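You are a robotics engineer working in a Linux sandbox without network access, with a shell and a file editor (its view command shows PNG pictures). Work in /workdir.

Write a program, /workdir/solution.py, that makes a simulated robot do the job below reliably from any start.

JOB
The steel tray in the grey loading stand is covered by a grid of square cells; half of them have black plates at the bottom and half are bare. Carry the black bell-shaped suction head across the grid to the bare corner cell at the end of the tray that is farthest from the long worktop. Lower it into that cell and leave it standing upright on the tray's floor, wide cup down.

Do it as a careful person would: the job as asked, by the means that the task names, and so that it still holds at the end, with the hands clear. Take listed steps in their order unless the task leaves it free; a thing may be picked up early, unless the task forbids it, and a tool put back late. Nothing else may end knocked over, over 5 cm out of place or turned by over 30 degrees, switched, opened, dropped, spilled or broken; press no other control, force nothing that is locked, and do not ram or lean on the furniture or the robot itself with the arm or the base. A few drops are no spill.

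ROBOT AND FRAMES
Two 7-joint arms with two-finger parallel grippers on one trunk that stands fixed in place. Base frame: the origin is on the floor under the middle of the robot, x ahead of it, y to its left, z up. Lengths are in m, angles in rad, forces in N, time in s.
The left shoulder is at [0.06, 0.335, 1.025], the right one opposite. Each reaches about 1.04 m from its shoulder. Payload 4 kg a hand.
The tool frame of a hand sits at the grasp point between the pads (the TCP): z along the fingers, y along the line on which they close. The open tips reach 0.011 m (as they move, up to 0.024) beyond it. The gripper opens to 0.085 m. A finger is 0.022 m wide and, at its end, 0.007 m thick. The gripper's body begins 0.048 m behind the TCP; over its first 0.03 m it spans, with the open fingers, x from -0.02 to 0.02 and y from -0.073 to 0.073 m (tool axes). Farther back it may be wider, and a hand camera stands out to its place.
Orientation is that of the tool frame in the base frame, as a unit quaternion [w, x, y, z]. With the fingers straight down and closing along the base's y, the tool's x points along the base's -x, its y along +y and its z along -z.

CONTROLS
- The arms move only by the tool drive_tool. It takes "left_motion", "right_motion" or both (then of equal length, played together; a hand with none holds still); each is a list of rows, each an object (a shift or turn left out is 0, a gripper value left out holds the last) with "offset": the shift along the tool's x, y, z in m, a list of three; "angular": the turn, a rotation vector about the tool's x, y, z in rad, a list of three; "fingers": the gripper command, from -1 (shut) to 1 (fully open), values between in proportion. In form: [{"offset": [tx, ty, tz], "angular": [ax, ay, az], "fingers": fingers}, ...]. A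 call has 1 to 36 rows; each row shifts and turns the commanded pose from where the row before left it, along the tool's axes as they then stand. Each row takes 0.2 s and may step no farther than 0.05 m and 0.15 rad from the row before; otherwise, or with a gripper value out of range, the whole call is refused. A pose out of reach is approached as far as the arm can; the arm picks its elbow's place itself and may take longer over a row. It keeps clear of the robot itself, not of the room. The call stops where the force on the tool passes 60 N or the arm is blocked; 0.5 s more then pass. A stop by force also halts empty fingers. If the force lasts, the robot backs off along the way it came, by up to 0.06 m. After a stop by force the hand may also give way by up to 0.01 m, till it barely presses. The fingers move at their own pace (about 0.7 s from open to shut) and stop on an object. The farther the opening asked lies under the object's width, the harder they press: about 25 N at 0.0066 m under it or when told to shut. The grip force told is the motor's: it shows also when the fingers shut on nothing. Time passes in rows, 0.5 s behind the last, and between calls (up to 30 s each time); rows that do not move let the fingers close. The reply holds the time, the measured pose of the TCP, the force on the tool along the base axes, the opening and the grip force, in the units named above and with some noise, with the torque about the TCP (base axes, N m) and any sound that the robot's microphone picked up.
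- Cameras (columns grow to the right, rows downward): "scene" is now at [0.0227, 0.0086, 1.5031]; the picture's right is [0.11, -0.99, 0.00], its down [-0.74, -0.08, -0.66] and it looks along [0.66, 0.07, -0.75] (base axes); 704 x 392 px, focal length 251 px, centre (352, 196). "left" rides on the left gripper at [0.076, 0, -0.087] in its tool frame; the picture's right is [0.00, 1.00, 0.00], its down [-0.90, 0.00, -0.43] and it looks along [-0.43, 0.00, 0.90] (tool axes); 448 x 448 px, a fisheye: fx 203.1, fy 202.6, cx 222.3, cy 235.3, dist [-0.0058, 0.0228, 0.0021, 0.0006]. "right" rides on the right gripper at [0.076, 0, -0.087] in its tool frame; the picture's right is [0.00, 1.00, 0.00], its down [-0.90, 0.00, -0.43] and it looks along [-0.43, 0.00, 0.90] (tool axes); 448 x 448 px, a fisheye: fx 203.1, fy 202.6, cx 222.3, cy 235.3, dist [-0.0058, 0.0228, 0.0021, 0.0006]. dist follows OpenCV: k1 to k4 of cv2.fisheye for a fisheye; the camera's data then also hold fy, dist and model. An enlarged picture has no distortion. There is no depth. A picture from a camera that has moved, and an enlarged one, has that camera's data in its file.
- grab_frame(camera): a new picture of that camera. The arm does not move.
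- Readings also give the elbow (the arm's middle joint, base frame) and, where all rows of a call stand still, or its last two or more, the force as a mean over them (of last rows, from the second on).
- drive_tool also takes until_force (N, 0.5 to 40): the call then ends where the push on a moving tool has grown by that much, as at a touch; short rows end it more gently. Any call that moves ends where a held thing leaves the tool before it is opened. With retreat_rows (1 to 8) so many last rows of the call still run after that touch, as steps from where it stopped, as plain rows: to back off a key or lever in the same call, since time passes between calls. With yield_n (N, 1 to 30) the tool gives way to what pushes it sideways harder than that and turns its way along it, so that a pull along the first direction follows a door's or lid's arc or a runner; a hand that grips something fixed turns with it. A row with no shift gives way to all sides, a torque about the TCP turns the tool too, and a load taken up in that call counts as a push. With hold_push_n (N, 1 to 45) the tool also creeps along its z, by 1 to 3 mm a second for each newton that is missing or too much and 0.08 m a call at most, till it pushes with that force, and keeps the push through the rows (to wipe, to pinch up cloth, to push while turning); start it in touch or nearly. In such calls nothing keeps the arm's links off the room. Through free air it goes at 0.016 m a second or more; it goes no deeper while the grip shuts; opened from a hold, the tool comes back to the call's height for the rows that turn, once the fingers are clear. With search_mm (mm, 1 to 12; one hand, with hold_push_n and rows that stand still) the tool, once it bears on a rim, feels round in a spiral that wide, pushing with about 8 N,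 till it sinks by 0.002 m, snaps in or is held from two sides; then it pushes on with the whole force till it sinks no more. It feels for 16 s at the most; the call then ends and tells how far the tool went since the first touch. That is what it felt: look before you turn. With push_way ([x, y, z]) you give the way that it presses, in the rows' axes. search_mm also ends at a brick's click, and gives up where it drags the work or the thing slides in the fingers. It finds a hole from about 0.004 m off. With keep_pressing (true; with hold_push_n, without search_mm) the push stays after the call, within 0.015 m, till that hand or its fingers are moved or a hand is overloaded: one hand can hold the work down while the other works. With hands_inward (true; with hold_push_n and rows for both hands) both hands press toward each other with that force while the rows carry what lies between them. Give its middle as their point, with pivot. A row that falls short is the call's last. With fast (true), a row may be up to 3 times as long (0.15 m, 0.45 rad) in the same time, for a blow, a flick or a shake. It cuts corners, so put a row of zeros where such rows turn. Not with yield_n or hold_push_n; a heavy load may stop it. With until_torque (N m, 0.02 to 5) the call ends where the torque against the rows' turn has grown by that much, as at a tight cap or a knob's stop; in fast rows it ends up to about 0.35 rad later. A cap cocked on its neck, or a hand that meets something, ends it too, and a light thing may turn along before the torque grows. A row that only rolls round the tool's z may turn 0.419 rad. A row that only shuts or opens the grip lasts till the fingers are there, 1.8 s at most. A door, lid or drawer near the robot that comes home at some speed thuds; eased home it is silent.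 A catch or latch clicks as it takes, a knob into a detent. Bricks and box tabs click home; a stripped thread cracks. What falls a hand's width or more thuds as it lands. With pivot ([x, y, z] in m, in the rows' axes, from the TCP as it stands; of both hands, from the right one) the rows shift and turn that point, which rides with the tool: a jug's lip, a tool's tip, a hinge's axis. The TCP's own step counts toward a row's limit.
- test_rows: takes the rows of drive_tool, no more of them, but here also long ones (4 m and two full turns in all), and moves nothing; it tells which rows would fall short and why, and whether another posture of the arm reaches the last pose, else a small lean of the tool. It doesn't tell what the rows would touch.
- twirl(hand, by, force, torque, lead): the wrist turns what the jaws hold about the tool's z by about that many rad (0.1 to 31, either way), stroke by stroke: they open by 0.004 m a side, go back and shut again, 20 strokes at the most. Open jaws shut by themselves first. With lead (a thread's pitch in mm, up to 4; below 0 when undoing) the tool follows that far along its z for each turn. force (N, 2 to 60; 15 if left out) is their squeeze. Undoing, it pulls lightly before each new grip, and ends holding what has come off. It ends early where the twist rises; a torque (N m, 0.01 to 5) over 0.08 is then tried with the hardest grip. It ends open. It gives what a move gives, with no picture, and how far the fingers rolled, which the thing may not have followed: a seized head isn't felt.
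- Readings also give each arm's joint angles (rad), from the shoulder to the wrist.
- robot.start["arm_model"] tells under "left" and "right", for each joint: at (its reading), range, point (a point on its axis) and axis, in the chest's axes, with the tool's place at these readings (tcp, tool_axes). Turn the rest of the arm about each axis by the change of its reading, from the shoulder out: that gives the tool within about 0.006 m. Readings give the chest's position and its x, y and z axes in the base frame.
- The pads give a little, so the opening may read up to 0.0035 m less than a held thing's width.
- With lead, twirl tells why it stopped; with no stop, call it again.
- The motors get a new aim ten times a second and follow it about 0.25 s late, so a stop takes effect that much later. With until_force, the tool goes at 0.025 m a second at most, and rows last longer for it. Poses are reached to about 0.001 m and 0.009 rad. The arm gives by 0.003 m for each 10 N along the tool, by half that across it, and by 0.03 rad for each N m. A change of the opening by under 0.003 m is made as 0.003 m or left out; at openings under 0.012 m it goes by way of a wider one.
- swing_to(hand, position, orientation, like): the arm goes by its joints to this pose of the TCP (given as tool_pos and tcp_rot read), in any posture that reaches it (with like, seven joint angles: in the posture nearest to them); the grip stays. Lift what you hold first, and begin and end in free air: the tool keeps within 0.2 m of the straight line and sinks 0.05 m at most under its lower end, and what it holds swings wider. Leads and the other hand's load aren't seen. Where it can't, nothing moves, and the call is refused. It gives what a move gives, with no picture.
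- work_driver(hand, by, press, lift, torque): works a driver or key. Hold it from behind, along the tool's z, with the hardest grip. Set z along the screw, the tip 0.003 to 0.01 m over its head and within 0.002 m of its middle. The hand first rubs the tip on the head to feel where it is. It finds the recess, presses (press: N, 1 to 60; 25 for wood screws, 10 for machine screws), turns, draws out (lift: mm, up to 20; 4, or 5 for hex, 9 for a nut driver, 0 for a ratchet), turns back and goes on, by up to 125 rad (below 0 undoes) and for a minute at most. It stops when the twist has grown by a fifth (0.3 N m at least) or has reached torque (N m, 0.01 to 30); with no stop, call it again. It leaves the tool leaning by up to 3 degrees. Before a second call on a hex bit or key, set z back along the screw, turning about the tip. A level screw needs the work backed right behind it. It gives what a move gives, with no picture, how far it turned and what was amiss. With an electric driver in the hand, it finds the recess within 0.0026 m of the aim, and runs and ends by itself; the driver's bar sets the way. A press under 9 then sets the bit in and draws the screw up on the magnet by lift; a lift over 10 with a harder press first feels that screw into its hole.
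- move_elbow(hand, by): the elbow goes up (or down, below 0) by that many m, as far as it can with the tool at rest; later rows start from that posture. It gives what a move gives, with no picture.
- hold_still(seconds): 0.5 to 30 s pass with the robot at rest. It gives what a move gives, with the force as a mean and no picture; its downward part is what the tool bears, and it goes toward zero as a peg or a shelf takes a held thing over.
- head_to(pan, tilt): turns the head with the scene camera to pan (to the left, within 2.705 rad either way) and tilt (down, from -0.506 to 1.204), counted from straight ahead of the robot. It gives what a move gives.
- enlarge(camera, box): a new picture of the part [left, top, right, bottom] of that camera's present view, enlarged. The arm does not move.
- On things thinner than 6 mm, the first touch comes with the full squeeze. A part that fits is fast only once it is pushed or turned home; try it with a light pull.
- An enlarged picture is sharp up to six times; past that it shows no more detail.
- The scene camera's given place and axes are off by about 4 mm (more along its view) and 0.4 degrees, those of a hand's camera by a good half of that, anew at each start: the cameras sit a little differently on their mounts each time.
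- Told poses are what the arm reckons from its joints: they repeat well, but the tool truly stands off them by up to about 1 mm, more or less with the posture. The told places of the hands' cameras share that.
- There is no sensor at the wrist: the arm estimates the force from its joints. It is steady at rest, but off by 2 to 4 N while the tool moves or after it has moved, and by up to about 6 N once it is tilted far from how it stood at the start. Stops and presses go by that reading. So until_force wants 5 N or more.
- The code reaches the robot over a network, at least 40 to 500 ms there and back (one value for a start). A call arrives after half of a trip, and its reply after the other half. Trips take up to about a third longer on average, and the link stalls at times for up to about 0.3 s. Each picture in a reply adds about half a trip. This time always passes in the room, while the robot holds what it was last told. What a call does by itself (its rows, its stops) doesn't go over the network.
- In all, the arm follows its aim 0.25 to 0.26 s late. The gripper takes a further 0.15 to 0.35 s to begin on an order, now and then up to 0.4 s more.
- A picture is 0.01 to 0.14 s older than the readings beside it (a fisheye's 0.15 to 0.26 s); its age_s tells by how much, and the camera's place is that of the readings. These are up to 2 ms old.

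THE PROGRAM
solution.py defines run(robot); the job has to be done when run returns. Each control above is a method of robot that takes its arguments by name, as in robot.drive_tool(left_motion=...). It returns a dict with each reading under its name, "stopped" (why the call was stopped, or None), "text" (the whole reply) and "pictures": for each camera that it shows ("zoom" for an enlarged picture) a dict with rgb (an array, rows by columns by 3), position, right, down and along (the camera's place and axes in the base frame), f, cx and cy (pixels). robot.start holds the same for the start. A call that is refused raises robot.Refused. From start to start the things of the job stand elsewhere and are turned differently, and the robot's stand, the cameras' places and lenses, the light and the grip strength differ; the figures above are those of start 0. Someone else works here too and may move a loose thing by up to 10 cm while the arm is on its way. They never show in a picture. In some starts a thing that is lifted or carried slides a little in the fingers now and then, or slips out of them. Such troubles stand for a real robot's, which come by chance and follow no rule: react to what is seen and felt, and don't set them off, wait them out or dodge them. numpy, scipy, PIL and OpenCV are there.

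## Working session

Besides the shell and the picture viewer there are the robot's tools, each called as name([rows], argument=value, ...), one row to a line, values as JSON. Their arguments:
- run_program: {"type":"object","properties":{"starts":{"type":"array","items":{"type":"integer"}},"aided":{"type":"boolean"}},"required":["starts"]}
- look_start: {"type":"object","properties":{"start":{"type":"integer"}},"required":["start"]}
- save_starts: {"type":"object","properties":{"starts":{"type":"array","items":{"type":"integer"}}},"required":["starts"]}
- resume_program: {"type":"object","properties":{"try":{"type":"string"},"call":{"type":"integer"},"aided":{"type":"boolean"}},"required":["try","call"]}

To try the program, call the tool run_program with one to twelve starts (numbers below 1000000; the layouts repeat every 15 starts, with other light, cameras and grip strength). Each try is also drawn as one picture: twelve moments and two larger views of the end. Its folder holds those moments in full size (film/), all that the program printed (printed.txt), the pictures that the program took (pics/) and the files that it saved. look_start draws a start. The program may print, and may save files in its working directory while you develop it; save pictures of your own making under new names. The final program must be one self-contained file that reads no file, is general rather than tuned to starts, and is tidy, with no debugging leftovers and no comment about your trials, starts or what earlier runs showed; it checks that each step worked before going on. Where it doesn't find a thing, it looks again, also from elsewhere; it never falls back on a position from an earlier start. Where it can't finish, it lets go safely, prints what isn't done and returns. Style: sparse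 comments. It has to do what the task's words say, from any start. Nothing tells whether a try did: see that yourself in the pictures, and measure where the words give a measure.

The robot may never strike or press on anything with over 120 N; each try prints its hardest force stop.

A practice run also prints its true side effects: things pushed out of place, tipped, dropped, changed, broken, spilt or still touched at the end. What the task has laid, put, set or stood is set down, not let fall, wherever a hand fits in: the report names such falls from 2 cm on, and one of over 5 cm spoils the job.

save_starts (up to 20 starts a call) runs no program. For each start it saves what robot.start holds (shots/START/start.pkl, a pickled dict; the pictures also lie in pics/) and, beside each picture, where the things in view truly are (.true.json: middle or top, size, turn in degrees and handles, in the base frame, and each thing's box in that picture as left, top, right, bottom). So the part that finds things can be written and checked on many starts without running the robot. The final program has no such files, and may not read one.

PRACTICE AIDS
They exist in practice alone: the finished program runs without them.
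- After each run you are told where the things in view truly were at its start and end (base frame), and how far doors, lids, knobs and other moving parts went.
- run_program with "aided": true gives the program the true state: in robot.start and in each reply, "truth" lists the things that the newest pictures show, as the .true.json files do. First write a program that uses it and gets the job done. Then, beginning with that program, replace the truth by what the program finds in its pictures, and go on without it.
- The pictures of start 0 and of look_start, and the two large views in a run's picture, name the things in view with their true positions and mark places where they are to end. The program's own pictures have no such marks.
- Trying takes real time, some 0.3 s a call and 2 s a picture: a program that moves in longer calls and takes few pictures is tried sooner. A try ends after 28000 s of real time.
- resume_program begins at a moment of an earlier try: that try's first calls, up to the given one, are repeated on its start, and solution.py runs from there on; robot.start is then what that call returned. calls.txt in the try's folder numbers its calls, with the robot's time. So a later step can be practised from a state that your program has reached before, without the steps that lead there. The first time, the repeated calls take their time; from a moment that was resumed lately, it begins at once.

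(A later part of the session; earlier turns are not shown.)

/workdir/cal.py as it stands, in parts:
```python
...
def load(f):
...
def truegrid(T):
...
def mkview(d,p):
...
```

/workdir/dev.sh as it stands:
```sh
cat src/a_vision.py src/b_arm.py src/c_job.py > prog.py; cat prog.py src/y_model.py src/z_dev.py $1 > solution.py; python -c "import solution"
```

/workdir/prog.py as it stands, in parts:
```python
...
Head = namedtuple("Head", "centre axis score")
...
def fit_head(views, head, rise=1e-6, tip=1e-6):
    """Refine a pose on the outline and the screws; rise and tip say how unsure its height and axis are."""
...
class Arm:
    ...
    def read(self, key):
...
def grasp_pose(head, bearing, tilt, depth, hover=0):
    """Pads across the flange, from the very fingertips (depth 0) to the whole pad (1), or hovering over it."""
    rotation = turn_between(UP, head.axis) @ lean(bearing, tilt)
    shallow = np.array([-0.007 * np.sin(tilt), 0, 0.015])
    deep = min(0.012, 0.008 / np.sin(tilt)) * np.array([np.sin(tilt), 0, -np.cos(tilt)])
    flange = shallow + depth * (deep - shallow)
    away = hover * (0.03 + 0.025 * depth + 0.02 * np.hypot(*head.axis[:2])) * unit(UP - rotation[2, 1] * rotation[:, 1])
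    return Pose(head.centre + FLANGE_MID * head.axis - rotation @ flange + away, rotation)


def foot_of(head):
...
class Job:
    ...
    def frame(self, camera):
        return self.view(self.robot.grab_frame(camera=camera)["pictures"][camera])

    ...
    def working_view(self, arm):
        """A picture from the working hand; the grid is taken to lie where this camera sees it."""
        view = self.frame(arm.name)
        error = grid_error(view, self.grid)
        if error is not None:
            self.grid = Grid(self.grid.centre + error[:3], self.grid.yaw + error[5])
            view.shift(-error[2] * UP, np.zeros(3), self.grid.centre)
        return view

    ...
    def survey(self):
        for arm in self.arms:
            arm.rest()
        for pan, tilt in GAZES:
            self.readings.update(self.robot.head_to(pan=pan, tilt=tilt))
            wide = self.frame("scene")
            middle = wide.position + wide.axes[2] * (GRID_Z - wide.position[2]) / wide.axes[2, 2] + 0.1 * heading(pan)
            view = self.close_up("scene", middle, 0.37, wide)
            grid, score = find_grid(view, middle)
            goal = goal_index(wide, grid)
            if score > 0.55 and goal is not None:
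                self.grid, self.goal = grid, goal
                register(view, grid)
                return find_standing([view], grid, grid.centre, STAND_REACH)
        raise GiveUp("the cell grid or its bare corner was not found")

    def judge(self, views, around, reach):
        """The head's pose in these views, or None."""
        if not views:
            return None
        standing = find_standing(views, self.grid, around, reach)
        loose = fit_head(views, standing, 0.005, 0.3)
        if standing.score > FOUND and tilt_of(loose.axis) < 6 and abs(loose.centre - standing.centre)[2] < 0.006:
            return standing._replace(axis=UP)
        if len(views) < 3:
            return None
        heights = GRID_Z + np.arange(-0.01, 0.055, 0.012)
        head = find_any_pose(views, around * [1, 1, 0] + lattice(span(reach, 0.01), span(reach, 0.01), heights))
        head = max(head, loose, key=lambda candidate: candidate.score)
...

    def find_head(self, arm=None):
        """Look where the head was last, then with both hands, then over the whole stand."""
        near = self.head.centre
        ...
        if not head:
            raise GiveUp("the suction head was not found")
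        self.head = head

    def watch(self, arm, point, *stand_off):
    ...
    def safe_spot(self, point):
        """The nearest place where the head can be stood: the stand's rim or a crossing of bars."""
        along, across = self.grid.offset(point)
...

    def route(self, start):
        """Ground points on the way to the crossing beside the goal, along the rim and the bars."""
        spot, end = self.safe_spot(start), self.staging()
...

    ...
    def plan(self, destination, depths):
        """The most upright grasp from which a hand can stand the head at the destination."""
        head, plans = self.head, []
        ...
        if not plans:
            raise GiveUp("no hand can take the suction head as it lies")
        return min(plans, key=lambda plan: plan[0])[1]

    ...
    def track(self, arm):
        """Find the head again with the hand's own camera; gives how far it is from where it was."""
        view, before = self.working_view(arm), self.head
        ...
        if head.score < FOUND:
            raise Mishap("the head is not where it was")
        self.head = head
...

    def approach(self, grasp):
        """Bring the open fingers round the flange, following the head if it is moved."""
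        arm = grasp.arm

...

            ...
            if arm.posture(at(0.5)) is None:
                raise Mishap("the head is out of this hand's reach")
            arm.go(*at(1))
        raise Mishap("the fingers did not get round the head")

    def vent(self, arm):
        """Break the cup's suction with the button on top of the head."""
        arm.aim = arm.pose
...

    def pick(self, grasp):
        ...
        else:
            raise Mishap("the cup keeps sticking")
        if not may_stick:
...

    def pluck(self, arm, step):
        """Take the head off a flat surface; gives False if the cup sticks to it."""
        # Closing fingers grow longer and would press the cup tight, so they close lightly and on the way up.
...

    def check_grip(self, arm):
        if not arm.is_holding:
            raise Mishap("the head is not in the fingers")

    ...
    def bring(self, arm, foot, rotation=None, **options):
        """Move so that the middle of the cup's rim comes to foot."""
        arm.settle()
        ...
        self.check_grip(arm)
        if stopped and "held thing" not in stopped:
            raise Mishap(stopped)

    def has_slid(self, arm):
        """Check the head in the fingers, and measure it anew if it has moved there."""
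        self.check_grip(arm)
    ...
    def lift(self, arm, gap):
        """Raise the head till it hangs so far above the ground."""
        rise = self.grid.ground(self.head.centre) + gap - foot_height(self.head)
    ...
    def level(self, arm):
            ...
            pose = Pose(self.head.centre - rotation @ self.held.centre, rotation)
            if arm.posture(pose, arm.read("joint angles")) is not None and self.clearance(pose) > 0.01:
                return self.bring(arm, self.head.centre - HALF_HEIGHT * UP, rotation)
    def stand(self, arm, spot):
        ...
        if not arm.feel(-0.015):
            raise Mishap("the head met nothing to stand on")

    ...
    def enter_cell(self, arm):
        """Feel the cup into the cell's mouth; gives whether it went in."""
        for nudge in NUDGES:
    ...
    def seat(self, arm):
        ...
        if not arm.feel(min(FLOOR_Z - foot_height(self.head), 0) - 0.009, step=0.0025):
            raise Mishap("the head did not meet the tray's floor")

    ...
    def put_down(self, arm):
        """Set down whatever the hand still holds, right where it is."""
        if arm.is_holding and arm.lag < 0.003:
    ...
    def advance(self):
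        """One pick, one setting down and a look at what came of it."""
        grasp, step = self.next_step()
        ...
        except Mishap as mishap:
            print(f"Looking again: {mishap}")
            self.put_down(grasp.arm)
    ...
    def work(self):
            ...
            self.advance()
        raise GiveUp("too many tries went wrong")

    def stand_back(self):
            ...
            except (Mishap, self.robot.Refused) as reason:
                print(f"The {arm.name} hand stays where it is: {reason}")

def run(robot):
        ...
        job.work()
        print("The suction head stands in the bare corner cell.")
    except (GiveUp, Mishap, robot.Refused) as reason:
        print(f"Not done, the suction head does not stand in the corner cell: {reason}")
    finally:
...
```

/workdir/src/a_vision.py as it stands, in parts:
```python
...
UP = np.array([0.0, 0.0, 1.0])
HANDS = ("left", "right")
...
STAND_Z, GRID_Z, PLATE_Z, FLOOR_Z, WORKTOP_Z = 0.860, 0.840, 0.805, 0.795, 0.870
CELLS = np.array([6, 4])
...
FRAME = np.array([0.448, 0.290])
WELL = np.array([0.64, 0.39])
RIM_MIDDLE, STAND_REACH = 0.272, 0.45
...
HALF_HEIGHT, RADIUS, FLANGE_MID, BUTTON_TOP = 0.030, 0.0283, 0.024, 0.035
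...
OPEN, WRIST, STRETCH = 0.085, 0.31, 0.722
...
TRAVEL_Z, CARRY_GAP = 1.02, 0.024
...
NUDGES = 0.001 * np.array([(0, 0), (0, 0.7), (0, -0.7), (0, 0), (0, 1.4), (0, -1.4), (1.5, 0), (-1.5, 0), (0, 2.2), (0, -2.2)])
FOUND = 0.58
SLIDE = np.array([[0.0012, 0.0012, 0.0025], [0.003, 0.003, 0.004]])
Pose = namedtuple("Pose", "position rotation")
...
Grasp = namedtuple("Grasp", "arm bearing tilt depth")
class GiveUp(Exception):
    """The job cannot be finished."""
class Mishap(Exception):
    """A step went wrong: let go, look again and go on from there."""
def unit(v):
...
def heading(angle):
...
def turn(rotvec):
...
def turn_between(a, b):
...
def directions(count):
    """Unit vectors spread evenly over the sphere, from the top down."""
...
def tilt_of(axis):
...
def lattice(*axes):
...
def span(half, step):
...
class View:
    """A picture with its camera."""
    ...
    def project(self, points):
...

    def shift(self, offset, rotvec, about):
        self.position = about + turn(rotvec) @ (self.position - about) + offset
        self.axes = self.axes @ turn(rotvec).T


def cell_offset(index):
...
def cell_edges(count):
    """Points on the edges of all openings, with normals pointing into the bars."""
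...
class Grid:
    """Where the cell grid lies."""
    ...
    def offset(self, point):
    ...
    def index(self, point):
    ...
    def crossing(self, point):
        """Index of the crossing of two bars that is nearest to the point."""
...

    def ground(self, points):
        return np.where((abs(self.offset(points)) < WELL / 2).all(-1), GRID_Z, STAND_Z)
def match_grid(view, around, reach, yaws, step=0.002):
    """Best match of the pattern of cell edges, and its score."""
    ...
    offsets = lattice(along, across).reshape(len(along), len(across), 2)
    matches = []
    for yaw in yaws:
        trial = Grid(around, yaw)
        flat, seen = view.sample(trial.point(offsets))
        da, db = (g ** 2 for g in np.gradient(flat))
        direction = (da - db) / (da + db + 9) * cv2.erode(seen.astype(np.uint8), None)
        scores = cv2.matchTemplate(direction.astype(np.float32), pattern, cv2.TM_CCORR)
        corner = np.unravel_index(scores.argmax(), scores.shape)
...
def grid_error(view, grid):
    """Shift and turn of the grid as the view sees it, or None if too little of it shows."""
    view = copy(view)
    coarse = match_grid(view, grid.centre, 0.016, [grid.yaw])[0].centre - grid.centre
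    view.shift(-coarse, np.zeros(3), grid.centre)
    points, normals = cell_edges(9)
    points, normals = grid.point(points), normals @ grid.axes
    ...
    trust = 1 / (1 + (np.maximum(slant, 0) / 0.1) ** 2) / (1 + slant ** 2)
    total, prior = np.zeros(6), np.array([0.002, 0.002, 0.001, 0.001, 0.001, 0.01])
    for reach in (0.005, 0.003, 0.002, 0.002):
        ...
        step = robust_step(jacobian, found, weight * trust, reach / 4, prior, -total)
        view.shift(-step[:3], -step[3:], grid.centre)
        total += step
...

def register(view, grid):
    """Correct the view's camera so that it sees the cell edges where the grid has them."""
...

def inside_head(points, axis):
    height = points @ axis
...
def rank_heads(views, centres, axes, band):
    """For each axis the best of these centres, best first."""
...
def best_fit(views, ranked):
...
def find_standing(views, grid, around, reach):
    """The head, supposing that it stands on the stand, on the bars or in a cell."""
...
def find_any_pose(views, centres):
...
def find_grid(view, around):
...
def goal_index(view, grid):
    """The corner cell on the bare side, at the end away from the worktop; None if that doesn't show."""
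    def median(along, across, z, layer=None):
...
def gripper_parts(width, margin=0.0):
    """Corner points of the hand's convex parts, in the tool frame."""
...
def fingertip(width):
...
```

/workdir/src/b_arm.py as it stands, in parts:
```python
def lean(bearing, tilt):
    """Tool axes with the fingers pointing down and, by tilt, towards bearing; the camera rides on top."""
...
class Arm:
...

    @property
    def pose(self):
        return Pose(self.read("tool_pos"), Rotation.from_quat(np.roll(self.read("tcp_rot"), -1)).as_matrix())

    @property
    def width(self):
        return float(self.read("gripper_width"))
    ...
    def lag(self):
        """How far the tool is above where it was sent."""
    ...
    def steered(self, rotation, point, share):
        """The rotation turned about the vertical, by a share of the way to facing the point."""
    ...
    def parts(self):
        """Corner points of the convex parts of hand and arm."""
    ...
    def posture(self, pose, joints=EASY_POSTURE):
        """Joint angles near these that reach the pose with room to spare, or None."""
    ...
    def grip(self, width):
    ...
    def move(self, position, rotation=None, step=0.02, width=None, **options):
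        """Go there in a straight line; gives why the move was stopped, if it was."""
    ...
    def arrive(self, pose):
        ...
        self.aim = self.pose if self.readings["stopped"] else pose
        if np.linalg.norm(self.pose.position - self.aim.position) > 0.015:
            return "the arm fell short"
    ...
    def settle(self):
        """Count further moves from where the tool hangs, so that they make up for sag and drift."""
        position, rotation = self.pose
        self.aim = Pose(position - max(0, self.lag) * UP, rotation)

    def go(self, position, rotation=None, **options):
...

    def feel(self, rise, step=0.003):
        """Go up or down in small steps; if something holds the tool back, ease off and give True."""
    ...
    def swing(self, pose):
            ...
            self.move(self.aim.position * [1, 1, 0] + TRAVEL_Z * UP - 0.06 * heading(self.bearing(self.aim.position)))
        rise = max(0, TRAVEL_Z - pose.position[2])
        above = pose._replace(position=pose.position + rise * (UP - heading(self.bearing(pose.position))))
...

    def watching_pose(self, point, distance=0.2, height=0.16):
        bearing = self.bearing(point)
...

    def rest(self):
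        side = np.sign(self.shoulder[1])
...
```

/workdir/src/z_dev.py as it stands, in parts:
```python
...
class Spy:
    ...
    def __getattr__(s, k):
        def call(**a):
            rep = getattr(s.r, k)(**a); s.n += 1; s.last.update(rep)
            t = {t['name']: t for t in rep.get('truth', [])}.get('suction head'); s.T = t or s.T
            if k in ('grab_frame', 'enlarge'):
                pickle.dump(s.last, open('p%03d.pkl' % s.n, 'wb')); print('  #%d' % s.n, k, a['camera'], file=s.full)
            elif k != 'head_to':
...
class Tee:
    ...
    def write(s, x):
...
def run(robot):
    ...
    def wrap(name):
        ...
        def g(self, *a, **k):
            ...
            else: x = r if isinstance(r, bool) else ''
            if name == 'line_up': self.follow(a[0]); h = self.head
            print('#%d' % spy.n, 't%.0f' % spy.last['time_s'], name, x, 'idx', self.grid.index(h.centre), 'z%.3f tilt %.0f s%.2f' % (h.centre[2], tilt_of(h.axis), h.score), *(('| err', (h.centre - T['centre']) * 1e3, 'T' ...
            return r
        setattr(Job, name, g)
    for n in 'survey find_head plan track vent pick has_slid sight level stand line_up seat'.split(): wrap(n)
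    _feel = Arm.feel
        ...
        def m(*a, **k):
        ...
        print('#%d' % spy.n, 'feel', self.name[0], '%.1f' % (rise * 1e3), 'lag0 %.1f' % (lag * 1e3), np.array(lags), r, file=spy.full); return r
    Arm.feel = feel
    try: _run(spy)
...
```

```bash
cd /workdir && python - <<'E'
p='src/a_vision.py'; s=open(p).read()
old=s[s.index("    view = copy(view)\n    coarse"):s.index("    points, normals = cell_edges(9)")]
new='''    matches = []
    for rise in span(0.012, 0.003):
        match, score = match_grid(view.shifted(-rise * UP), grid.centre, 0.02, [grid.yaw])
        matches.append((score, match.centre - grid.centre + rise * UP))
    coarse = max(matches, key=lambda match: match[0])[1]
    view = view.shifted(-coarse)
'''
s=s.replace(old,new)
s=s.replace('''    def shift(self, offset, rotvec, about):
        self.position = about + turn(rotvec) @ (self.position - about) + offset
        self.axes = self.axes @ turn(rotvec).T
''','''    def shifted(self, offset, rotvec=(0, 0, 0), about=(0, 0, 0)):
        view = copy(self)
        view.position = about + turn(rotvec) @ (self.position - about) + offset
        view.axes = self.axes @ turn(rotvec).T
        return view
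''')
s=s.replace("        view.shift(-step[:3], -step[3:], grid.centre)","        view = view.shifted(-step[:3], -step[3:], grid.centre)")
s=s.replace("np.array([0.002, 0.002, 0.001, 0.001, 0.001, 0.01])","np.array([0.003, 0.003, 0.002, 0.001, 0.001, 0.01])")
old=s[s.index("def register("):s.index("def inside_head")]
s=s.replace(old,'''def registered(view, grid):
    """The view with its camera corrected to see the cell edges where the grid has them, in a list; or no view."""
    error = grid_error(view, grid)
    return [] if error is None else [view.shifted(-error[:3], -error[3:], grid.centre)]


''')
open(p,'w').write(s)
E
sh dev.sh; cat > t.py <<'E'
from cal import *
import re,os,time
from multiprocessing import Pool
def one(f):
    d,p,T=load(f)
    if 'loading stand' not in T or ('dist' not in p and p['f']<300): return
    g=truegrid(T); v=mkview(d,p); rng=np.random.default_rng(1); o=np.r_[rng.uniform(-.008,.008,2),0]; g2=Grid(g.centre+o,g.yaw+rng.uniform(-.008,.008)); t=time.process_time(); e=grid_error(v,g2)
    cam=min(('l','left'),('r','right'),key=lambda h:np.linalg.norm(v.position-d[h[1]+'_tool_pos']))[0] if v.position[2]<1.45 else 's'
    return f,cam+('' if 'dist' in p else 'z'),None if e is None else (e[:3]+o)*1e3,time.process_time()-t
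with Pool(8) as P:
  for run in sorted(glob.glob('runs/014_start*')):
    R=[r for r in P.map(one,sorted(glob.glob(run+'/p*.pkl'))) if r and not ('t15' in run and r[0][-7:-4]>'078')]
    for cam in ('l','r','lz','rz','sz'):
        E=[r for r in R if r[1]==cam]; G=np.array([r[2] for r in E if r[2] is not None])
        if len(G): print(run[9:],cam,len(E),'none',len(E)-len(G),'med',np.median(G,0).round(1),'maxdev',abs(G-np.median(G,0)).max(0).round(1),'t%.2f'%E[0][3])
E
python t.py; nproc
```

```text
start0 l 19 none 0 med [-1.8  1.4  4.9] maxdev [1.8 1.2 0.8] t0.08
start0 r 16 none 0 med [ 0.4 -0.2 -3.2] maxdev [0.6 0.5 0.5] t0.08
start0 lz 1 none 0 med [-5.3  2.9  6.3] maxdev [0. 0. 0.] t0.07
start0 sz 5 none 0 med [-7.8 -4.5  4. ] maxdev [5.3 1.  4.8] t0.09
start12 l 11 none 0 med [-1.4 -0.5 -0.2] maxdev [1.2 1.  1. ] t0.08
start12 r 47 none 0 med [-1.7 -0.5 -7.8] maxdev [2.6 4.2 3.8] t0.08
start12 lz 2 none 0 med [-3.7  0.7  2.4] maxdev [0.5 0.  0.5] t0.07
start12 rz 1 none 0 med [-0.3  0.6 -4.8] maxdev [0. 0. 0.] t0.08
start12 sz 7 none 0 med [-1.5 -2.2 12.9] maxdev [6.  0.7 4.5] t0.08
start13 l 1 none 0 med [-1.  -2.4  1.5] maxdev [0. 0. 0.] t0.08
start13 r 19 none 0 med [-2.6  1.4 -3.1] maxdev [1.4 0.7 1.1] t0.07
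start13 lz 1 none 0 med [-3.7 -2.   5.1] maxdev [0. 0. 0.] t0.07
start13 sz 3 none 0 med [-3.4 -1.4  2.8] maxdev [7.2 0.2 6.1] t0.07
start15 l 15 none 0 med [-1.5 -2.1 -2.4] maxdev [1.9 1.3 1.6] t0.07
start15 r 6 none 0 med [ 2.5 -1.8 -1.1] maxdev [1.5 0.8 3.1] t0.08
start15 lz 1 none 0 med [-0.4 -2.2 -2.4] maxdev [0. 0. 0.] t0.07
start15 rz 1 none 0 med [ 0.9 -3.   0.9] maxdev [0. 0. 0.] t0.07
start15 sz 8 none 0 med [-4.1  2.2  0.8] maxdev [4.2 1.8 4.5] t0.07
start16 l 16 none 0 med [ 4.2  0.7 -0.8] maxdev [2.1 2.7 5.6] t0.08
start16 r 7 none 0 med [2.3 0.2 2.8] maxdev [0.5 0.5 0.3] t0.08
start16 lz 1 none 0 med [ 0.2 -0.9  2.4] maxdev [0. 0. 0.] t0.07
start16 sz 3 none 0 med [-0.5 -8.   9.2] maxdev [3.9 0.5 3. ] t0.07
start18 l 1 none 0 med [-6.   1.7  2.9] maxdev [0. 0. 0.] t0.08
start18 r 19 none 0 med [-1.  0.  2.] maxdev [0.8 1.  1.2] t0.08
start18 lz 1 none 0 med [-8.5  2.5  5.4] maxdev [0. 0. 0.] t0.07
start18 sz 3 none 0 med [ 1. -8.  9.] maxdev [3.8 0.4 3.7] t0.08
start6 l 15 none 0 med [ 2.1 -2.4 -3.7] maxdev [1.8 1.5 2.3] t0.07
start6 r 5 none 0 med [ 0.4 -1.2  2.6] maxdev [0.4 0.6 0.6] t0.08
start6 lz 1 none 0 med [-0.8 -3.4  1.1] maxdev [0. 0. 0.] t0.07
start6 sz 6 none 0 med [-4.5  0.8  7.1] maxdev [4.4 1.  2.8] t0.07
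start7 l 9 none 0 med [ 0.  -0.2  2.2] maxdev [0.5 0.6 2.1] t0.08
start7 r 22 none 0 med [-0.8 -2.1 -2.3] maxdev [1.5 1.1 1.8] t0.08
start7 lz 1 none 0 med [-2.5  0.3  6.4] maxdev [0. 0. 0.] t0.07
start7 sz 4 none 0 med [-10.8   2.   -0. ] maxdev [1.1 1.8 1.3] t0.07
2
```

```bash
cd /workdir && cat > t.py <<'E'
from cal import *
import re,os
for run in sorted(glob.glob('runs/01[34]_start*')):
    L=open(run+'/full.txt').read().split('\n'); ns=[int(m.group(1)) for l in L if (m:=re.match(r'#(\d+) t\d+ line_up',l))]
    for n in ns[:1]:
        d0,p0,T0=load(f'{run}/p{n-2:03d}.pkl'); d1,p1,T=load(f'{run}/p{n:03d}.pkl')
        T={**T0,**T}
        g=truegrid(T); v0,v1=registered(mkview(d0,p0),g)[0],registered(mkview(d1,p1),g)[0]
        c=np.array(T['suction head']['centre']); h0=Head(c+[0.001,-0.001,0],UP,1)
        out=[]
        for vs,a in (([v0],()),([v0],(0.001,0.05)),([v1],()),([v0,v1],(0.001,0.05))):
            h=fit_head(vs,h0,*a); e=h.centre-c
            out.append('z%5.1f f(%4.1f %4.1f)'%(e[2]*1e3,*((foot_of(h)-c)@g.axes.T*1e3)))
        print(run[5:],' | '.join(out))
E
python t.py; grep -h ' feel ' runs/014_start*/full.txt | grep -v -e ' -8.0 ' | cut -d' ' -f3- | sed 's/  */ /g' | sort | paste - - - | cut -c1-200
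```

```text
013_start0 z -0.0 f( 0.6 -0.2) | z -0.7 f( 0.2 -0.4) | z -0.0 f( 1.5 -0.3) | z  0.5 f( 1.2 -0.1)
013_start19 z -0.0 f( 0.6  0.2) | z -0.2 f( 0.3  0.1) | z -0.0 f( 1.6 -0.0) | z  0.6 f( 1.0  0.2)
013_start3 z -0.0 f( 0.7 -0.2) | z -0.2 f( 0.8 -0.3) | z -0.0 f( 1.4 -0.0) | z  0.2 f( 1.2 -0.1)
013_start6 z -0.0 f(-0.1  0.5) | z -0.1 f(-0.1  0.4) | z  0.0 f( 1.0  0.6) | z  0.7 f( 0.7  0.9)
013_start7 z -0.0 f( 0.8 -0.1) | z -1.0 f( 0.4  0.0) | z -0.0 f( 1.4  0.3) | z -0.1 f( 1.2  0.3)
013_start8 z  0.0 f(-0.3 -0.3) | z  0.2 f(-0.3 -0.3) | z -0.0 f( 0.7 -0.2) | z  0.3 f( 0.3 -0.1)
014_start0 z -0.0 f(-0.1 -0.1) | z -0.5 f(-0.6 -0.2) | z -0.0 f( 0.8 -0.1) | z  0.4 f( 0.5  0.1)
014_start12 z -0.0 f( 0.7 -0.7) | z -0.9 f( 0.6 -0.6) | z -0.0 f( 1.3 -0.1) | z -0.3 f( 1.2 -0.5)
014_start13 z -0.0 f( 0.5 -0.6) | z -0.0 f( 0.5 -0.6) | z -0.0 f( 1.4 -0.3) | z  0.3 f( 1.0 -0.2)
014_start16 z -0.0 f( 0.8 -0.5) | z -0.9 f( 0.5 -0.1) | z -0.0 f( 1.5 -0.0) | z -0.2 f( 1.2 -0.1)
014_start18 z -0.0 f( 0.6  0.3) | z -0.3 f( 0.5  0.2) | z -0.0 f( 1.2  0.5) | z  0.1 f( 1.1  0.5)
014_start6 z -0.0 f( 0.1 -0.4) | z -0.4 f( 0.0 -0.6) | z -0.0 f( 0.9 -0.0) | z  0.2 f( 0.6 -0.1)
014_start7 z -0.0 f( 0.8 -0.5) | z -1.0 f( 0.5 -0.2) | z -0.0 f( 1.5  0.1) | z -0.2 f( 1.4  0.0)
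l -15.0 lag0 0.4 [-0.1 1.5 4.5 1.3] True	l -15.0 lag0 0.9 [-0.7 -0.9 2.1 5. 1.6] True	l -15.0 lag0 1.2 [-0.6 0.1 3. 0.9] True
l -15.0 lag0 1.5 [-1.1 0. 1.1 4.1 1.2] True	l -15.0 lag0 2.1 [2.9 0.9] True	l -15.0 lag0 2.4 [-2.2 -2.1 0.8 3.8 1.1] True
l 4.5 lag0 -0.5 [0.3] False	l 4.5 lag0 -0.5 [0.6] False	l 4.5 lag0 -0.5 [0.8] False
l 4.5 lag0 -0.5 [1.1] False	l 4.5 lag0 -1.1 [-4.4 -1.4] True	l 4.5 lag0 0.4 [-0.6] False
l 4.5 lag0 0.6 [-0.7] False	r -12.5 lag0 0.9 [0.7 0.3 1. 2.9 1. ] True	r -12.6 lag0 -0.5 [-0.4 0.1 0.1 -0. -0. 0.6] False
r -12.6 lag0 -1.7 [0.4 0.4 2.5 0.7] True	r -12.9 lag0 -0.0 [0.8 1. 3.2 0.9] True	r -12.9 lag0 -0.1 [0.6 0.7 1.9 4.1 1.2] True
r -13.2 lag0 1.0 [ 0.2 -0.3 1.9 4.1 1.2] True	r -14.4 lag0 1.1 [0.2 2.6 0.8] True	r -15.0 lag0 -0.7 [0.3 1.5 4.5 1.2] True
r -15.0 lag0 0.6 [-0.2 -0.4 -0.5 0. 2.8 0.9] True	r -15.0 lag0 0.6 [0.1 0.4 3.3 1.1] True	r -15.0 lag0 1.1 [-0.9 -0.5 1.1 4. 1.2] True
r -15.0 lag0 1.3 [-0.8 -0.8 1.5 4.5 1.3] True	r -9.0 lag0 -0.1 [0.4 0.5 1.5] False	r -9.0 lag0 -1.8 [ 0.5 -0.2 0.5] False
r -9.0 lag0 0.2 [ 0.5 0.1 -0.1] False	r -9.0 lag0 1.0 [-1.1 -0.5 -0.6] False	r -9.0 lag0 1.1 [-0.7 -0.3 -1.1] False
r -9.0 lag0 1.3 [-0.3 -0.3 -0.5] False	r 4.5 lag0 -0.2 [-4.4 -1.3] True	r 4.5 lag0 -0.5 [0.6] False
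r 4.5 lag0 -0.6 [0.5] False	r 4.5 lag0 -0.7 [1.3] False	r 4.5 lag0 -0.9 [-0.2] False
r 4.5 lag0 -1.2 [1.1] False	r 4.5 lag0 0.7 [-4.3 -1.4] True	r 4.5 lag0 0.9 [-4.4 -1.4] True
```

```bash
cd /workdir && python - <<'E'
p='src/b_arm.py'; s=open(p).read()
def sub(a,b,new):
    global s
    old=s[s.index(a):s.index(b)] if b else s[s.index(a):]
    s=s.replace(old,new)
sub("    @property\n    def lag(self)","    @property\n    def is_holding",'''    @property
    def miss(self):
        """From where the tool was sent to where it is."""
        return self.pose.position - self.aim.position

''')
s=s.replace("if np.linalg.norm(self.pose.position - self.aim.position) > 0.015:","if np.linalg.norm(self.miss) > 0.015:")
s=s.replace("max(0, self.lag) * UP","max(0, self.miss[2]) * UP")
sub("    def feel(self","        rise = max(0, TRAVEL_Z",'''    def feel(self, way, step=0.003):
        """Go that way in small steps; if something holds the tool back, ease off and give True."""
        start, miss = self.aim.position, self.miss
        for share in np.linspace(0, 1, 1 + int(np.ceil(np.linalg.norm(way) / step)))[1:]:
            if self.move(start + share * way, step=step):
                return True
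            if (miss - self.miss) @ unit(way) > 0.0022:
                self.move(self.aim.position + 0.7 * (self.miss - miss))
                return True
        return False

    def let_go(self):
        if self.width < 2 * RADIUS + 0.006:
            self.grip(2 * RADIUS + 0.008)
        self.grip(OPEN)

    def rise(self):
        if self.aim.position[2] < TRAVEL_Z - 0.07:
            self.move(self.aim.position + 0.055 * UP)

    def swing(self, pose):
        """Go to a pose with an empty hand, by way of free air."""
        self.rise()
        position = self.aim.position
        if position[2] < TRAVEL_Z - 0.01:
            self.move(position * [1, 1, 0] + TRAVEL_Z * UP - 0.06 * heading(self.bearing(position)))
''')
sub("    def watching_pose","    def rest(self)",'''    def watch(self, point):
        bearing = self.bearing(point)
        pose = Pose(point * [1, 1, 0] - 0.24 * heading(bearing) + (GRID_Z + 0.2) * UP, lean(bearing, 0.96))
        if self.posture(pose) is None:
            self.rest()
        else:
            self.swing(pose)

''')
open(p,'w').write(s)
E
cat > src/c_job.py <<'E'


def grasp_pose(head, bearing, tilt, depth, hover=0):
    """Pads across the flange, from the very fingertips (depth 0) to the whole pad (1), or hovering over it."""
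    rotation = turn_between(UP, head.axis) @ lean(bearing, tilt)
    shallow = np.array([-0.007 * np.sin(tilt), 0, 0.015])
    deep = min(0.012, 0.008 / np.sin(tilt)) * np.array([np.sin(tilt), 0, -np.cos(tilt)])
    flange = shallow + depth * (deep - shallow)
    height = hover * (0.03 + 0.025 * depth + 0.02 * np.hypot(*head.axis[:2]))
    away = height * unit(UP - rotation[2, 1] * rotation[:, 1])
    return Pose(flange_of(head) - rotation @ flange + away, rotation)


def flange_of(head):
    return head.centre + FLANGE_MID * head.axis


def foot_of(head):
    return head.centre - HALF_HEIGHT * head.axis


def lowest(head):
    return head.centre[2] - HALF_HEIGHT * abs(head.axis[2]) - RADIUS * np.hypot(*head.axis[:2])


def is_standing(head):
    return tilt_of(head.axis) < 1


class Job:
    def __init__(self, robot):
        self.robot, self.readings = robot, dict(robot.start)
        self.arms = [Arm(robot, self.readings, name) for name in HANDS]
        self.grid = self.goal = self.head = None
        self.held = self.mark = None

    def other(self, arm):
        return self.arms[1 - self.arms.index(arm)]

    # Looking

    def view(self, picture):
        return View(picture, [part for arm in self.arms for part in arm.parts()])

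    def frame(self, camera):
        return self.view(self.robot.grab_frame(camera=camera)["pictures"][camera])

    def close_up(self, camera, wide, point, radius):
        corners = wide.project(point + radius * directions(30))
        size = wide.grey.shape[::-1]
        low = np.clip(corners.min(0), 0, np.subtract(size, 40))
        box = np.r_[low, np.clip(corners.max(0), low + 40, size)].astype(int)
        return self.view(self.robot.enlarge(camera=camera, box=box.tolist())["pictures"]["zoom"])

    def working_view(self, arm):
        """A picture from the working hand; the grid is taken to lie where this camera sees it."""
        view = self.frame(arm.name)
        error = grid_error(view, self.grid)
        if error is None:
            return view
        self.grid = Grid(self.grid.centre + error[:3], self.grid.yaw + error[5])
        return view.shifted(-error[2] * UP)

    def side_views(self, cameras, point, reach):
        """Close-ups round the point that take in enough of the grid to be lined up on it."""
        anchor = self.grid.cell(self.grid.crossing(point))
        middle, radius = (point + anchor) / 2, np.linalg.norm(point - anchor) / 2 + reach + 0.06
        close_ups = [self.close_up(camera, self.frame(camera), middle, radius) for camera in cameras]
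        return [view for close_up in close_ups for view in registered(close_up, self.grid)]

    def survey(self):
        for arm in self.arms:
            arm.rest()
        for pan, tilt in GAZES:
            self.readings.update(self.robot.head_to(pan=pan, tilt=tilt))
            wide = self.frame("scene")
            middle = wide.position + wide.axes[2] * (GRID_Z - wide.position[2]) / wide.axes[2, 2] + 0.1 * heading(pan)
            view = self.close_up("scene", wide, middle, 0.37)
            grid, score = find_grid(view, middle)
            goal = goal_index(wide, grid)
            if score > 0.55 and goal is not None:
                self.grid, self.goal = grid, goal
                return find_standing(registered(view, grid) or [view], grid, grid.centre, STAND_REACH)
        raise GiveUp("the cell grid or its bare corner was not found")

    def judge(self, views, around, reach):
        """The head's pose in these views, or None."""
        if not views:
            return None
        standing = find_standing(views, self.grid, around, reach)
        loose = fit_head(views, standing, 0.005, 0.3)
        if standing.score > FOUND and tilt_of(loose.axis) < 6 and abs(loose.centre - standing.centre)[2] < 0.006:
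            return standing._replace(axis=UP)
        if len(views) < 3:
            return None
        heights = GRID_Z + np.arange(-0.01, 0.055, 0.012)
        head = find_any_pose(views, around * [1, 1, 0] + lattice(span(reach, 0.01), span(reach, 0.01), heights))
        head = max(head, loose, key=lambda candidate: candidate.score)
        return head if head.score > FOUND else None

    def find_head(self, arm=None):
        """Look where the head was last, then with both hands, then over the whole stand."""
        near, cameras = self.head.centre, ("scene", *HANDS)
        head = arm and self.judge([self.working_view(arm)] + self.side_views(["scene"], near, 0.04), near, 0.04)
        if not head:
            for watcher in self.arms:
                watcher.watch(near)
            head = self.judge(self.side_views(cameras, near, 0.14), near, 0.15)
        for pan, tilt in GAZES[:3]:
            if not head:
                for watcher in self.arms:
                    watcher.rest()
                self.readings.update(self.robot.head_to(pan=pan, tilt=tilt))
                head = self.judge(self.side_views(cameras, self.grid.centre, 0.34), self.grid.centre, STAND_REACH)
        if not head:
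            raise GiveUp("the suction head was not found")
        self.head = head

    def track(self, arm):
        """Find the head again with the hand's own camera; gives how far it is from where it was."""
        view, before = self.working_view(arm), self.head
        spots = before.centre + lattice(span(0.12, 0.003), span(0.12, 0.003), [0])
        head = fit_head([view], rank_heads([view], spots, [before.axis], 0.0025)[0])
        if head.score < FOUND:
            raise Mishap("the head is not where it was")
        self.head = head
        return np.linalg.norm(head.centre - before.centre)

    # Planning

    def staging(self):
        return self.grid.crossing(self.grid.cell(self.goal))

    def off_goal(self):
        return abs(self.grid.offset(foot_of(self.head)) - cell_offset(self.goal)).max()

    def stands_at(self, height):
        return is_standing(self.head) and abs(lowest(self.head) - height) < 0.003

    def headroom(self):
        """How far the cup can rise before it comes to the grid from below."""
        return GRID_Z - 0.012 - foot_of(self.head)[2] - RADIUS * np.hypot(*self.head.axis[:2])

    def safe_spot(self, point):
        """The nearest place where the head can be stood: the stand's rim or a crossing of bars."""
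        along, across = self.grid.offset(point)
        if abs(across) > WELL[1] / 2:
            return self.grid.point([min(max(along, -0.2), 0.2), np.sign(across) * RIM_MIDDLE], STAND_Z)
        return self.grid.cell(self.grid.crossing(point))

    def route(self, start):
        """Ground points on the way to the crossing beside the goal, along the rim and the bars."""
        spot, end = self.safe_spot(start), self.staging()
        points = [spot]
        if spot[2] > GRID_Z:
            (along, across), last = self.grid.offset(spot), cell_offset(end)[0]
            stops = np.linspace(along, last, 2 + int(abs(last - along) / 0.09))[1:]
            points = [self.grid.point([stop, across], STAND_Z) for stop in stops]
            points.append(self.grid.point([last, np.sign(across) * FRAME[1] / 2], STAND_Z - 0.005))
            points.append(self.safe_spot(points[-1]))
        index = self.grid.crossing(points[-1])
        for way in (0, 1):
            while index[way] != end[way]:
                index[way] += np.sign(end[way] - index[way])
                points.append(self.grid.cell(index))
        return points

    def clearance(self, pose):
        points = np.vstack(gripper_parts(2 * RADIUS) + gripper_parts(OPEN)) @ pose.rotation.T + pose.position
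        return (points[:, 2] - self.grid.ground(points)).min()

    def can_stand(self, arm, spot, tilt, depth):
        ending = Head(spot + HALF_HEIGHT * UP, UP, 1), arm.bearing(spot), tilt, depth
        return self.clearance(grasp_pose(*ending)) > 0.001 and arm.posture(grasp_pose(*ending, hover=1)) is not None

    def grasps(self, arm, tilt, depth):
        """The ways of taking the head like that, each with how awkward it is."""
        for twist in np.radians(np.arange(-180, 180, 15)):
            grasp = Grasp(arm, arm.bearing(self.head.centre) + twist, tilt, depth)
            pose = grasp_pose(self.head, *grasp[1:])
            roll = abs(pose.rotation[2, 1])
            if roll < 0.5 and self.clearance(pose) > 0.001:
                joints = arm.posture(grasp_pose(self.head, *grasp[1:], hover=1))
                if joints is not None:
                    straight_wrist = max(0, 0.35 - abs(joints[5]))
                    yield tilt - depth + roll + 0.1 * abs(twist) + 0.25 * abs(joints[6]) + 2 * straight_wrist, grasp

    def plan(self, destination, depths):
        """The most upright grasp from which a hand can stand the head at the destination."""
        floor, plans = self.grid.cell(self.goal, FLOOR_Z), []
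        for arm in self.arms:
            # One hand should see the job through, so that the head is not left alone on the bars.
            last_tilt = next((tilt for tilt in TILTS if self.can_stand(arm, floor, tilt, 0)), np.pi / 2)
            handicap = 0.8 * last_tilt + 0.8 * (np.linalg.norm(arm.pose.position - self.head.centre) > 0.08)
            for tilt, depth in product(TILTS, depths):
                if self.can_stand(arm, destination, tilt, depth):
                    plans += [(cost + handicap, grasp) for cost, grasp in self.grasps(arm, tilt, depth)]
        if not plans:
            raise GiveUp("no hand can take the suction head as it lies")
        return min(plans, key=lambda plan: plan[0])[1]

    def next_step(self):
        """The next grasp and what to do with it."""
        floor = self.grid.cell(self.goal, FLOOR_Z)
        if self.headroom() > 0 and self.off_goal() < 0.033:
            return self.plan(floor, [0]), self.seat
        if self.stands_at(GRID_Z) and self.off_goal() < 0.052:
            return self.plan(floor, [0]), self.insert
        if self.stands_at(GRID_Z) or self.stands_at(STAND_Z):
            return self.plan(self.grid.cell(self.staging()), [1]), self.carry
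        return self.plan(self.safe_spot(self.head.centre), [0, 0.3, 0.6, 1]), self.rescue

    # Taking hold

    def approach(self, grasp):
        """Bring the open fingers round the flange, following the head if it is moved."""
        arm = grasp.arm

        def at(hover):
            return grasp_pose(self.head, *grasp[1:], hover)

        way = (at(0).position - arm.pose.position) @ arm.pose.rotation
        aligned = arm.pose.rotation[:, 1] @ at(0).rotation[:, 1] > 0.8
        hovering = not (aligned and is_standing(self.head) and (abs(way) < [0.04, 0.01, 0.04]).all())
        if hovering and not (aligned and np.linalg.norm(arm.pose.position - at(1).position) < 0.06):
            arm.swing(at(1))
            self.track(arm)
        for _ in range(12):
            if arm.posture(at(0.5)) is None:
                raise Mishap("the head is out of this hand's reach")
            arm.aim = arm.pose
            stopped = arm.move(*at(1)) if hovering else arm.move(*at(0), step=0.01, until_force=8)
            moved = self.track(arm)
            if not hovering and (stopped or moved > 0.008):
                arm.go(arm.aim.position + at(1).position - at(0).position)
                hovering = True
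            elif moved < 0.003:
                if not hovering:
                    return at(0)
                hovering = False
        raise Mishap("the fingers did not get round the head")

    def pick(self, grasp):
        arm = grasp.arm
        for _ in range(4):
            pose = self.approach(grasp)
            may_stick = is_standing(self.head) and not self.stands_at(GRID_Z)
            arm.go(pose.position - may_stick * np.clip(self.clearance(pose) - 0.001, 0, 0.004) * UP)
            arm.grip(2 * RADIUS + 0.005)
            if not may_stick:
                arm.grip(0)
                self.check_grip(arm)
                if is_standing(self.head):
                    return self.measure(arm, self.head)
                return self.measure(arm, self.head, 0.004, 0.1, from_side=True)
            if self.pluck(arm, 0.002 + 0.0012 * grasp.depth):
                return self.measure(arm, self.head._replace(centre=self.head.centre + 0.012 * UP), 0.004, 0.01)
            arm.let_go()
            if self.track(arm) < 0.004:
                self.vent(arm)
        raise Mishap("the cup keeps sticking")

    def pluck(self, arm, step):
        """Take the head off a flat surface; gives False if the cup sticks to it."""
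        # Closing fingers grow longer and would press the cup tight, so they close lightly and on the way up.
        if arm.move(arm.aim.position + 4 * step * UP, step=step, width=2 * RADIUS - 0.0016) or arm.miss[2] < -0.003:
            return False
        arm.grip(0)
        return not arm.feel(0.0045 * UP, step=0.005) and arm.is_holding

    def vent(self, arm):
        """Break the cup's suction with the button on top of the head."""
        arm.rise()
        self.track(arm)
        arm.aim = arm.pose
        touch = self.head.centre + BUTTON_TOP * UP - arm.aim.rotation @ [-0.009, 0, fingertip(0)]
        arm.go(touch + 0.015 * UP)
        arm.grip(0)
        arm.go(touch + 0.001 * UP, step=0.005)
        arm.feel(-0.008 * UP, step=0.002)
        arm.go(touch + 0.02 * UP, step=0.005)
        arm.grip(OPEN)

    # Minding the head in the fingers

    def check_grip(self, arm):
        if not arm.is_holding:
            raise Mishap("the head is not in the fingers")

    def measure(self, arm, guess, *unsure, from_side=False):
        views = [self.working_view(arm)]
        if from_side:
            views += self.side_views(["scene", self.other(arm).name], guess.centre, 0.06)
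        head = fit_head(views, guess, *unsure)
        self.hold(arm, head if head.score > FOUND else guess, views[0])

    def hold(self, arm, head, view):
        """Note how the head sits in the hand, and where the hand's camera sees its ends."""
        position, rotation = arm.pose
        self.head, self.held = head, Head((head.centre - position) @ rotation, head.axis @ rotation, head.score)
        self.mark = self.sight(view)

    def sight(self, view):
        head = fit_head([view], self.head, 0.004, 0.1)
        ends = (head.centre + np.outer([HALF_HEIGHT, -HALF_HEIGHT], head.axis) - view.position) @ view.axes.T
        return ends if head.score > FOUND else np.full((2, 3), np.nan)

    def follow(self, arm):
        position, rotation = arm.pose
        self.head = Head(position + rotation @ self.held.centre, rotation @ self.held.axis, self.held.score)
        self.check_grip(arm)

    def has_slid(self, arm, suspect=False):
        """Check the head in the fingers, and measure it anew if it has moved there."""
        self.follow(arm)
        views = [self.working_view(arm)]
        if not suspect and (abs(self.sight(views[0]) - self.mark) < SLIDE).all():
            return False
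        views += self.side_views([self.other(arm).name], self.head.centre, 0.08)
        rotation = arm.aim.rotation
        centres = self.head.centre + lattice(span(0.03, 0.003), [0], span(0.036, 0.003)) @ rotation.T
        axes = turn(span(1.2, 0.1)[:, None] * rotation[:, 1]) @ self.head.axis
        head = best_fit(views, rank_heads(views, centres, axes, 0.0025))
        if head.score > FOUND:
            self.hold(arm, head, views[0])
        return True

    def is_slipping_out(self):
        sideways, _, outwards = flange_of(self.held)
        return outwards > 0.004 or sideways < -0.009

    # Moving the head

    def bring(self, arm, foot, rotation=None, **options):
        """Move so that the middle of the cup's rim comes to foot."""
        arm.settle()
        rotation = arm.aim.rotation if rotation is None else rotation
        stopped = arm.move(foot - rotation @ foot_of(self.held), rotation, **options)
        self.follow(arm)
        if stopped and "held thing" not in stopped:
            raise Mishap(stopped)

    def lift(self, arm, gap):
        """Raise the head till it hangs so far above the ground."""
        rise = self.grid.ground(self.head.centre) + gap - lowest(self.head)
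        if rise > 0.002:
            self.bring(arm, foot_of(self.head) + rise * UP, step=0.008)

    def level(self, arm, foot, **options):
        """Bring the cup to foot, turning the hand so that the head hangs upright, if the arm can."""
        if tilt_of(self.head.axis) > 3:
            upright = turn_between(self.head.axis, UP) @ arm.pose.rotation
            for share in np.linspace(0, 1, 5):
                rotation = arm.steered(upright, foot, share)
                pose = Pose(foot - rotation @ foot_of(self.held), rotation)
                if arm.posture(pose, arm.read("joint angles")) is not None and self.clearance(pose) > 0.001:
                    return self.bring(arm, foot, rotation, **options)
        return self.bring(arm, foot + (foot_of(self.head)[2] - lowest(self.head)) * UP, **options)

    def stand(self, arm, spot):
        for _ in range(4):
            aside = np.linalg.norm((self.head.centre - spot)[:2])
            gap = np.clip(aside / 4 + tilt_of(self.head.axis) / 3000, 0.005, CARRY_GAP)
            self.lift(arm, gap)
            self.level(arm, spot + gap * UP)
            if not self.has_slid(arm) and gap < 0.007:
                break
        if not arm.feel((spot[2] - lowest(self.head) - 0.012) * UP):
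            raise Mishap("the head met nothing to stand on")

    def carry(self, arm):
        """Carry the head to the crossing beside the goal; a poor grip is renewed at the first safe spot."""
        route = self.route(self.head.centre)
        self.lift(arm, CARRY_GAP)
        self.has_slid(arm)
        for done, point in enumerate(route):
            if self.is_slipping_out():
                break
            self.lift(arm, CARRY_GAP)
            if tilt_of(self.head.axis) > 5:
                self.level(arm, self.head.centre - HALF_HEIGHT * UP)
            self.bring(arm, point + CARRY_GAP * UP, arm.steered(arm.aim.rotation, route[-1], 1 / (len(route) - done)))
            self.has_slid(arm)
        self.stand(arm, self.safe_spot(self.head.centre))

    def rescue(self, arm):
        """Stand a fallen head up again."""
        if lowest(self.head) < GRID_Z and self.grid.covers(self.head.centre):
            self.leave_cell(arm)
        self.lift(arm, 0.015)
        self.has_slid(arm, suspect=True)
        self.stand(arm, self.safe_spot(self.head.centre))

    def leave_cell(self, arm):
        """Draw the head out by feel: the grid lies loose, and the cup must not hook it from below."""
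        def low_end():
            return min(foot_of(self.head) + 0.004 * self.head.axis, flange_of(self.head), key=lambda end: end[2])

        cell = np.clip(np.round(self.grid.index(low_end())), 0, CELLS - 1)
        if self.headroom() > 0:
            arm.feel(self.grid.cell(cell, low_end()[2] + self.headroom()) - low_end(), step=0.004)
        for nudge in np.vstack([NUDGES[:1], NUDGES]):
            self.follow(arm)
            blocked = arm.feel(max(GRID_Z + 0.004 - lowest(self.head), 0) * UP)
            self.has_slid(arm, suspect=True)
            if not blocked and lowest(self.head) > GRID_Z:
                return
            way = self.grid.cell(cell, low_end()[2] - 0.001) + nudge @ self.grid.axes - low_end()
            arm.feel(way * min(1, 0.008 / np.linalg.norm(way)))
        raise Mishap("the head does not come out of the cell")

    def enter_cell(self, arm):
        """Feel the cup into the cell's mouth; gives whether it went in."""
        for nudge in NUDGES:
            self.lift(arm, 0.004)
            mouth = self.grid.cell(self.goal, GRID_Z + 0.003) + nudge @ self.grid.axes
            for _ in range(3):
                self.level(arm, mouth, step=0.015)
                if np.linalg.norm((foot_of(self.head) - mouth)[:2]) < 0.0005:
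                    break
            if not arm.feel(-0.009 * UP):
                return True
            arm.go(arm.aim.position + 0.004 * UP)
            if not self.has_slid(arm):
                self.measure(arm, self.head, 0.0005, 0.05)
            elif self.headroom() > 0:
                return True
        return False

    def insert(self, arm):
        if not self.enter_cell(arm):
            return self.stand(arm, self.grid.cell(self.staging()))
        self.has_slid(arm)
        arm.move(arm.aim.position + (FLOOR_Z + 0.004 - lowest(self.head)) * UP, step=0.005, until_force=7)
        self.follow(arm)
        return self.seat(arm)

    def seat(self, arm):
        """Stand the head, which is inside the cell, in the middle of its floor."""
        if self.headroom() > 0 and (self.off_goal() > 0.003 or tilt_of(self.head.axis) > 8):
            self.level(arm, self.grid.cell(self.goal, FLOOR_Z + 0.008), step=0.003, until_force=8)
        if not arm.feel((min(FLOOR_Z - lowest(self.head), 0) - 0.012) * UP, step=0.0025):
            raise Mishap("the head did not meet the tray's floor")

    def put_down(self, arm):
        """Set down whatever the hand still holds, right where it is."""
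        if arm.is_holding:
            arm.move(arm.pose.position)
            arm.feel(-0.09 * UP, step=0.004)

    # The whole job

    def advance(self):
        """One pick, one setting down and a look at what came of it."""
        grasp, step = self.next_step()
        arm = grasp.arm
        try:
            self.other(arm).rest()
            self.pick(grasp)
            step(arm)
        except Mishap as mishap:
            print(f"Looking again: {mishap}")
            self.put_down(arm)
        arm.let_go()
        if self.headroom() > 0:
            arm.rise()
        self.find_head(arm)

    def work(self):
        self.head = self.survey()
        if self.head.score < FOUND:
            self.find_head()
        slack = 0.004
        for _ in range(20):
            if self.stands_at(FLOOR_Z) and self.off_goal() < 0.02:
                if self.off_goal() < slack:
                    return
                slack += 0.008
            self.advance()
        raise GiveUp("too many tries went wrong")

    def stand_back(self):
        for arm in self.arms:
            try:
                if arm.width < OPEN - 0.005:
                    self.put_down(arm)
                    arm.let_go()
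                arm.rest()
            except (Mishap, self.robot.Refused) as reason:
                print(f"The {arm.name} hand stays where it is: {reason}")


def run(robot):
    job = Job(robot)
    try:
        job.work()
        print("The suction head stands in the bare corner cell.")
    except (GiveUp, Mishap, robot.Refused) as reason:
        print(f"Not done, the suction head does not stand in the corner cell: {reason}")
    finally:
        job.stand_back()
E
python - <<'E'
p='/workdir/src/a_vision.py'; s=open(p).read()
s=s.replace('''    def ground(self, points):''','''    def covers(self, point):
        return (abs(self.offset(point)) < FRAME / 2).all()

    def ground(self, points):''')
s=s.replace('''GAZES =''','''TILTS = np.radians(np.arange(12, 72, 5))
GAZES =''')
open(p,'w').write(s)
p='/workdir/src/z_dev.py'; s=open(p).read()
s=s.replace("level stand line_up seat","stand leave_cell enter_cell seat").replace("            if name == 'line_up': self.follow(a[0]); h = self.head\n","")
a=s.index("    def feel("); b=s.index("    Arm.feel = feel")
s=s[:a]+'''    def feel(self, way, step=0.003):
        miss = self.miss; lags = []; mv = self.move
        def m(*a, **k):
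            r = mv(*a, **k); lags.append((miss - self.miss) @ unit(way) * 1e3); return r
        self.move = m; r = _feel(self, way, step); del self.move
        print('#%d' % spy.n, 'feel', self.name[0], way * 1e3, np.array(lags), r, file=spy.full); return r
'''+s[b:]
s=s.replace("s.T = t or s.T","s.T = t or s.T\n            G = {t['name']: t for t in rep.get('truth', [])}.get('steel cell grid')\n            if G and (G['centre'], G['tilt']) != getattr(Spy, 'G', None): Spy.G = (G['centre'], G['tilt']); print('GRID', Spy.G)")
open(p,'w').write(s)
E
cat > lg.sh <<'E'
for d in runs/$1_start*; do echo "== $d $(grep -o ' t [0-9.]* ' $d/full.txt | tail -1) plans $(grep ' plan ' $d/log.txt | sed "s/.*plan ('\(.\)[a-z]*', [-0-9]*, \([0-9]*\), \([0-9.]*\)).*/\1\2\/\3/" | tr '\n' ' ') probes $(grep -c 'feel . \[-*0. -*0. -9.\]' $d/full.txt) vents $(grep -c ' vent ' $d/log.txt) slid $(grep -c 'has_slid True' $d/log.txt) grid $(grep -c GRID $d/log.txt)"; grep -e Looking -e 'Not done' -e Error -e 'hand stays' $d/log.txt | cut -c1-110; done
E
sh dev.sh
```

```text
(no output)
```

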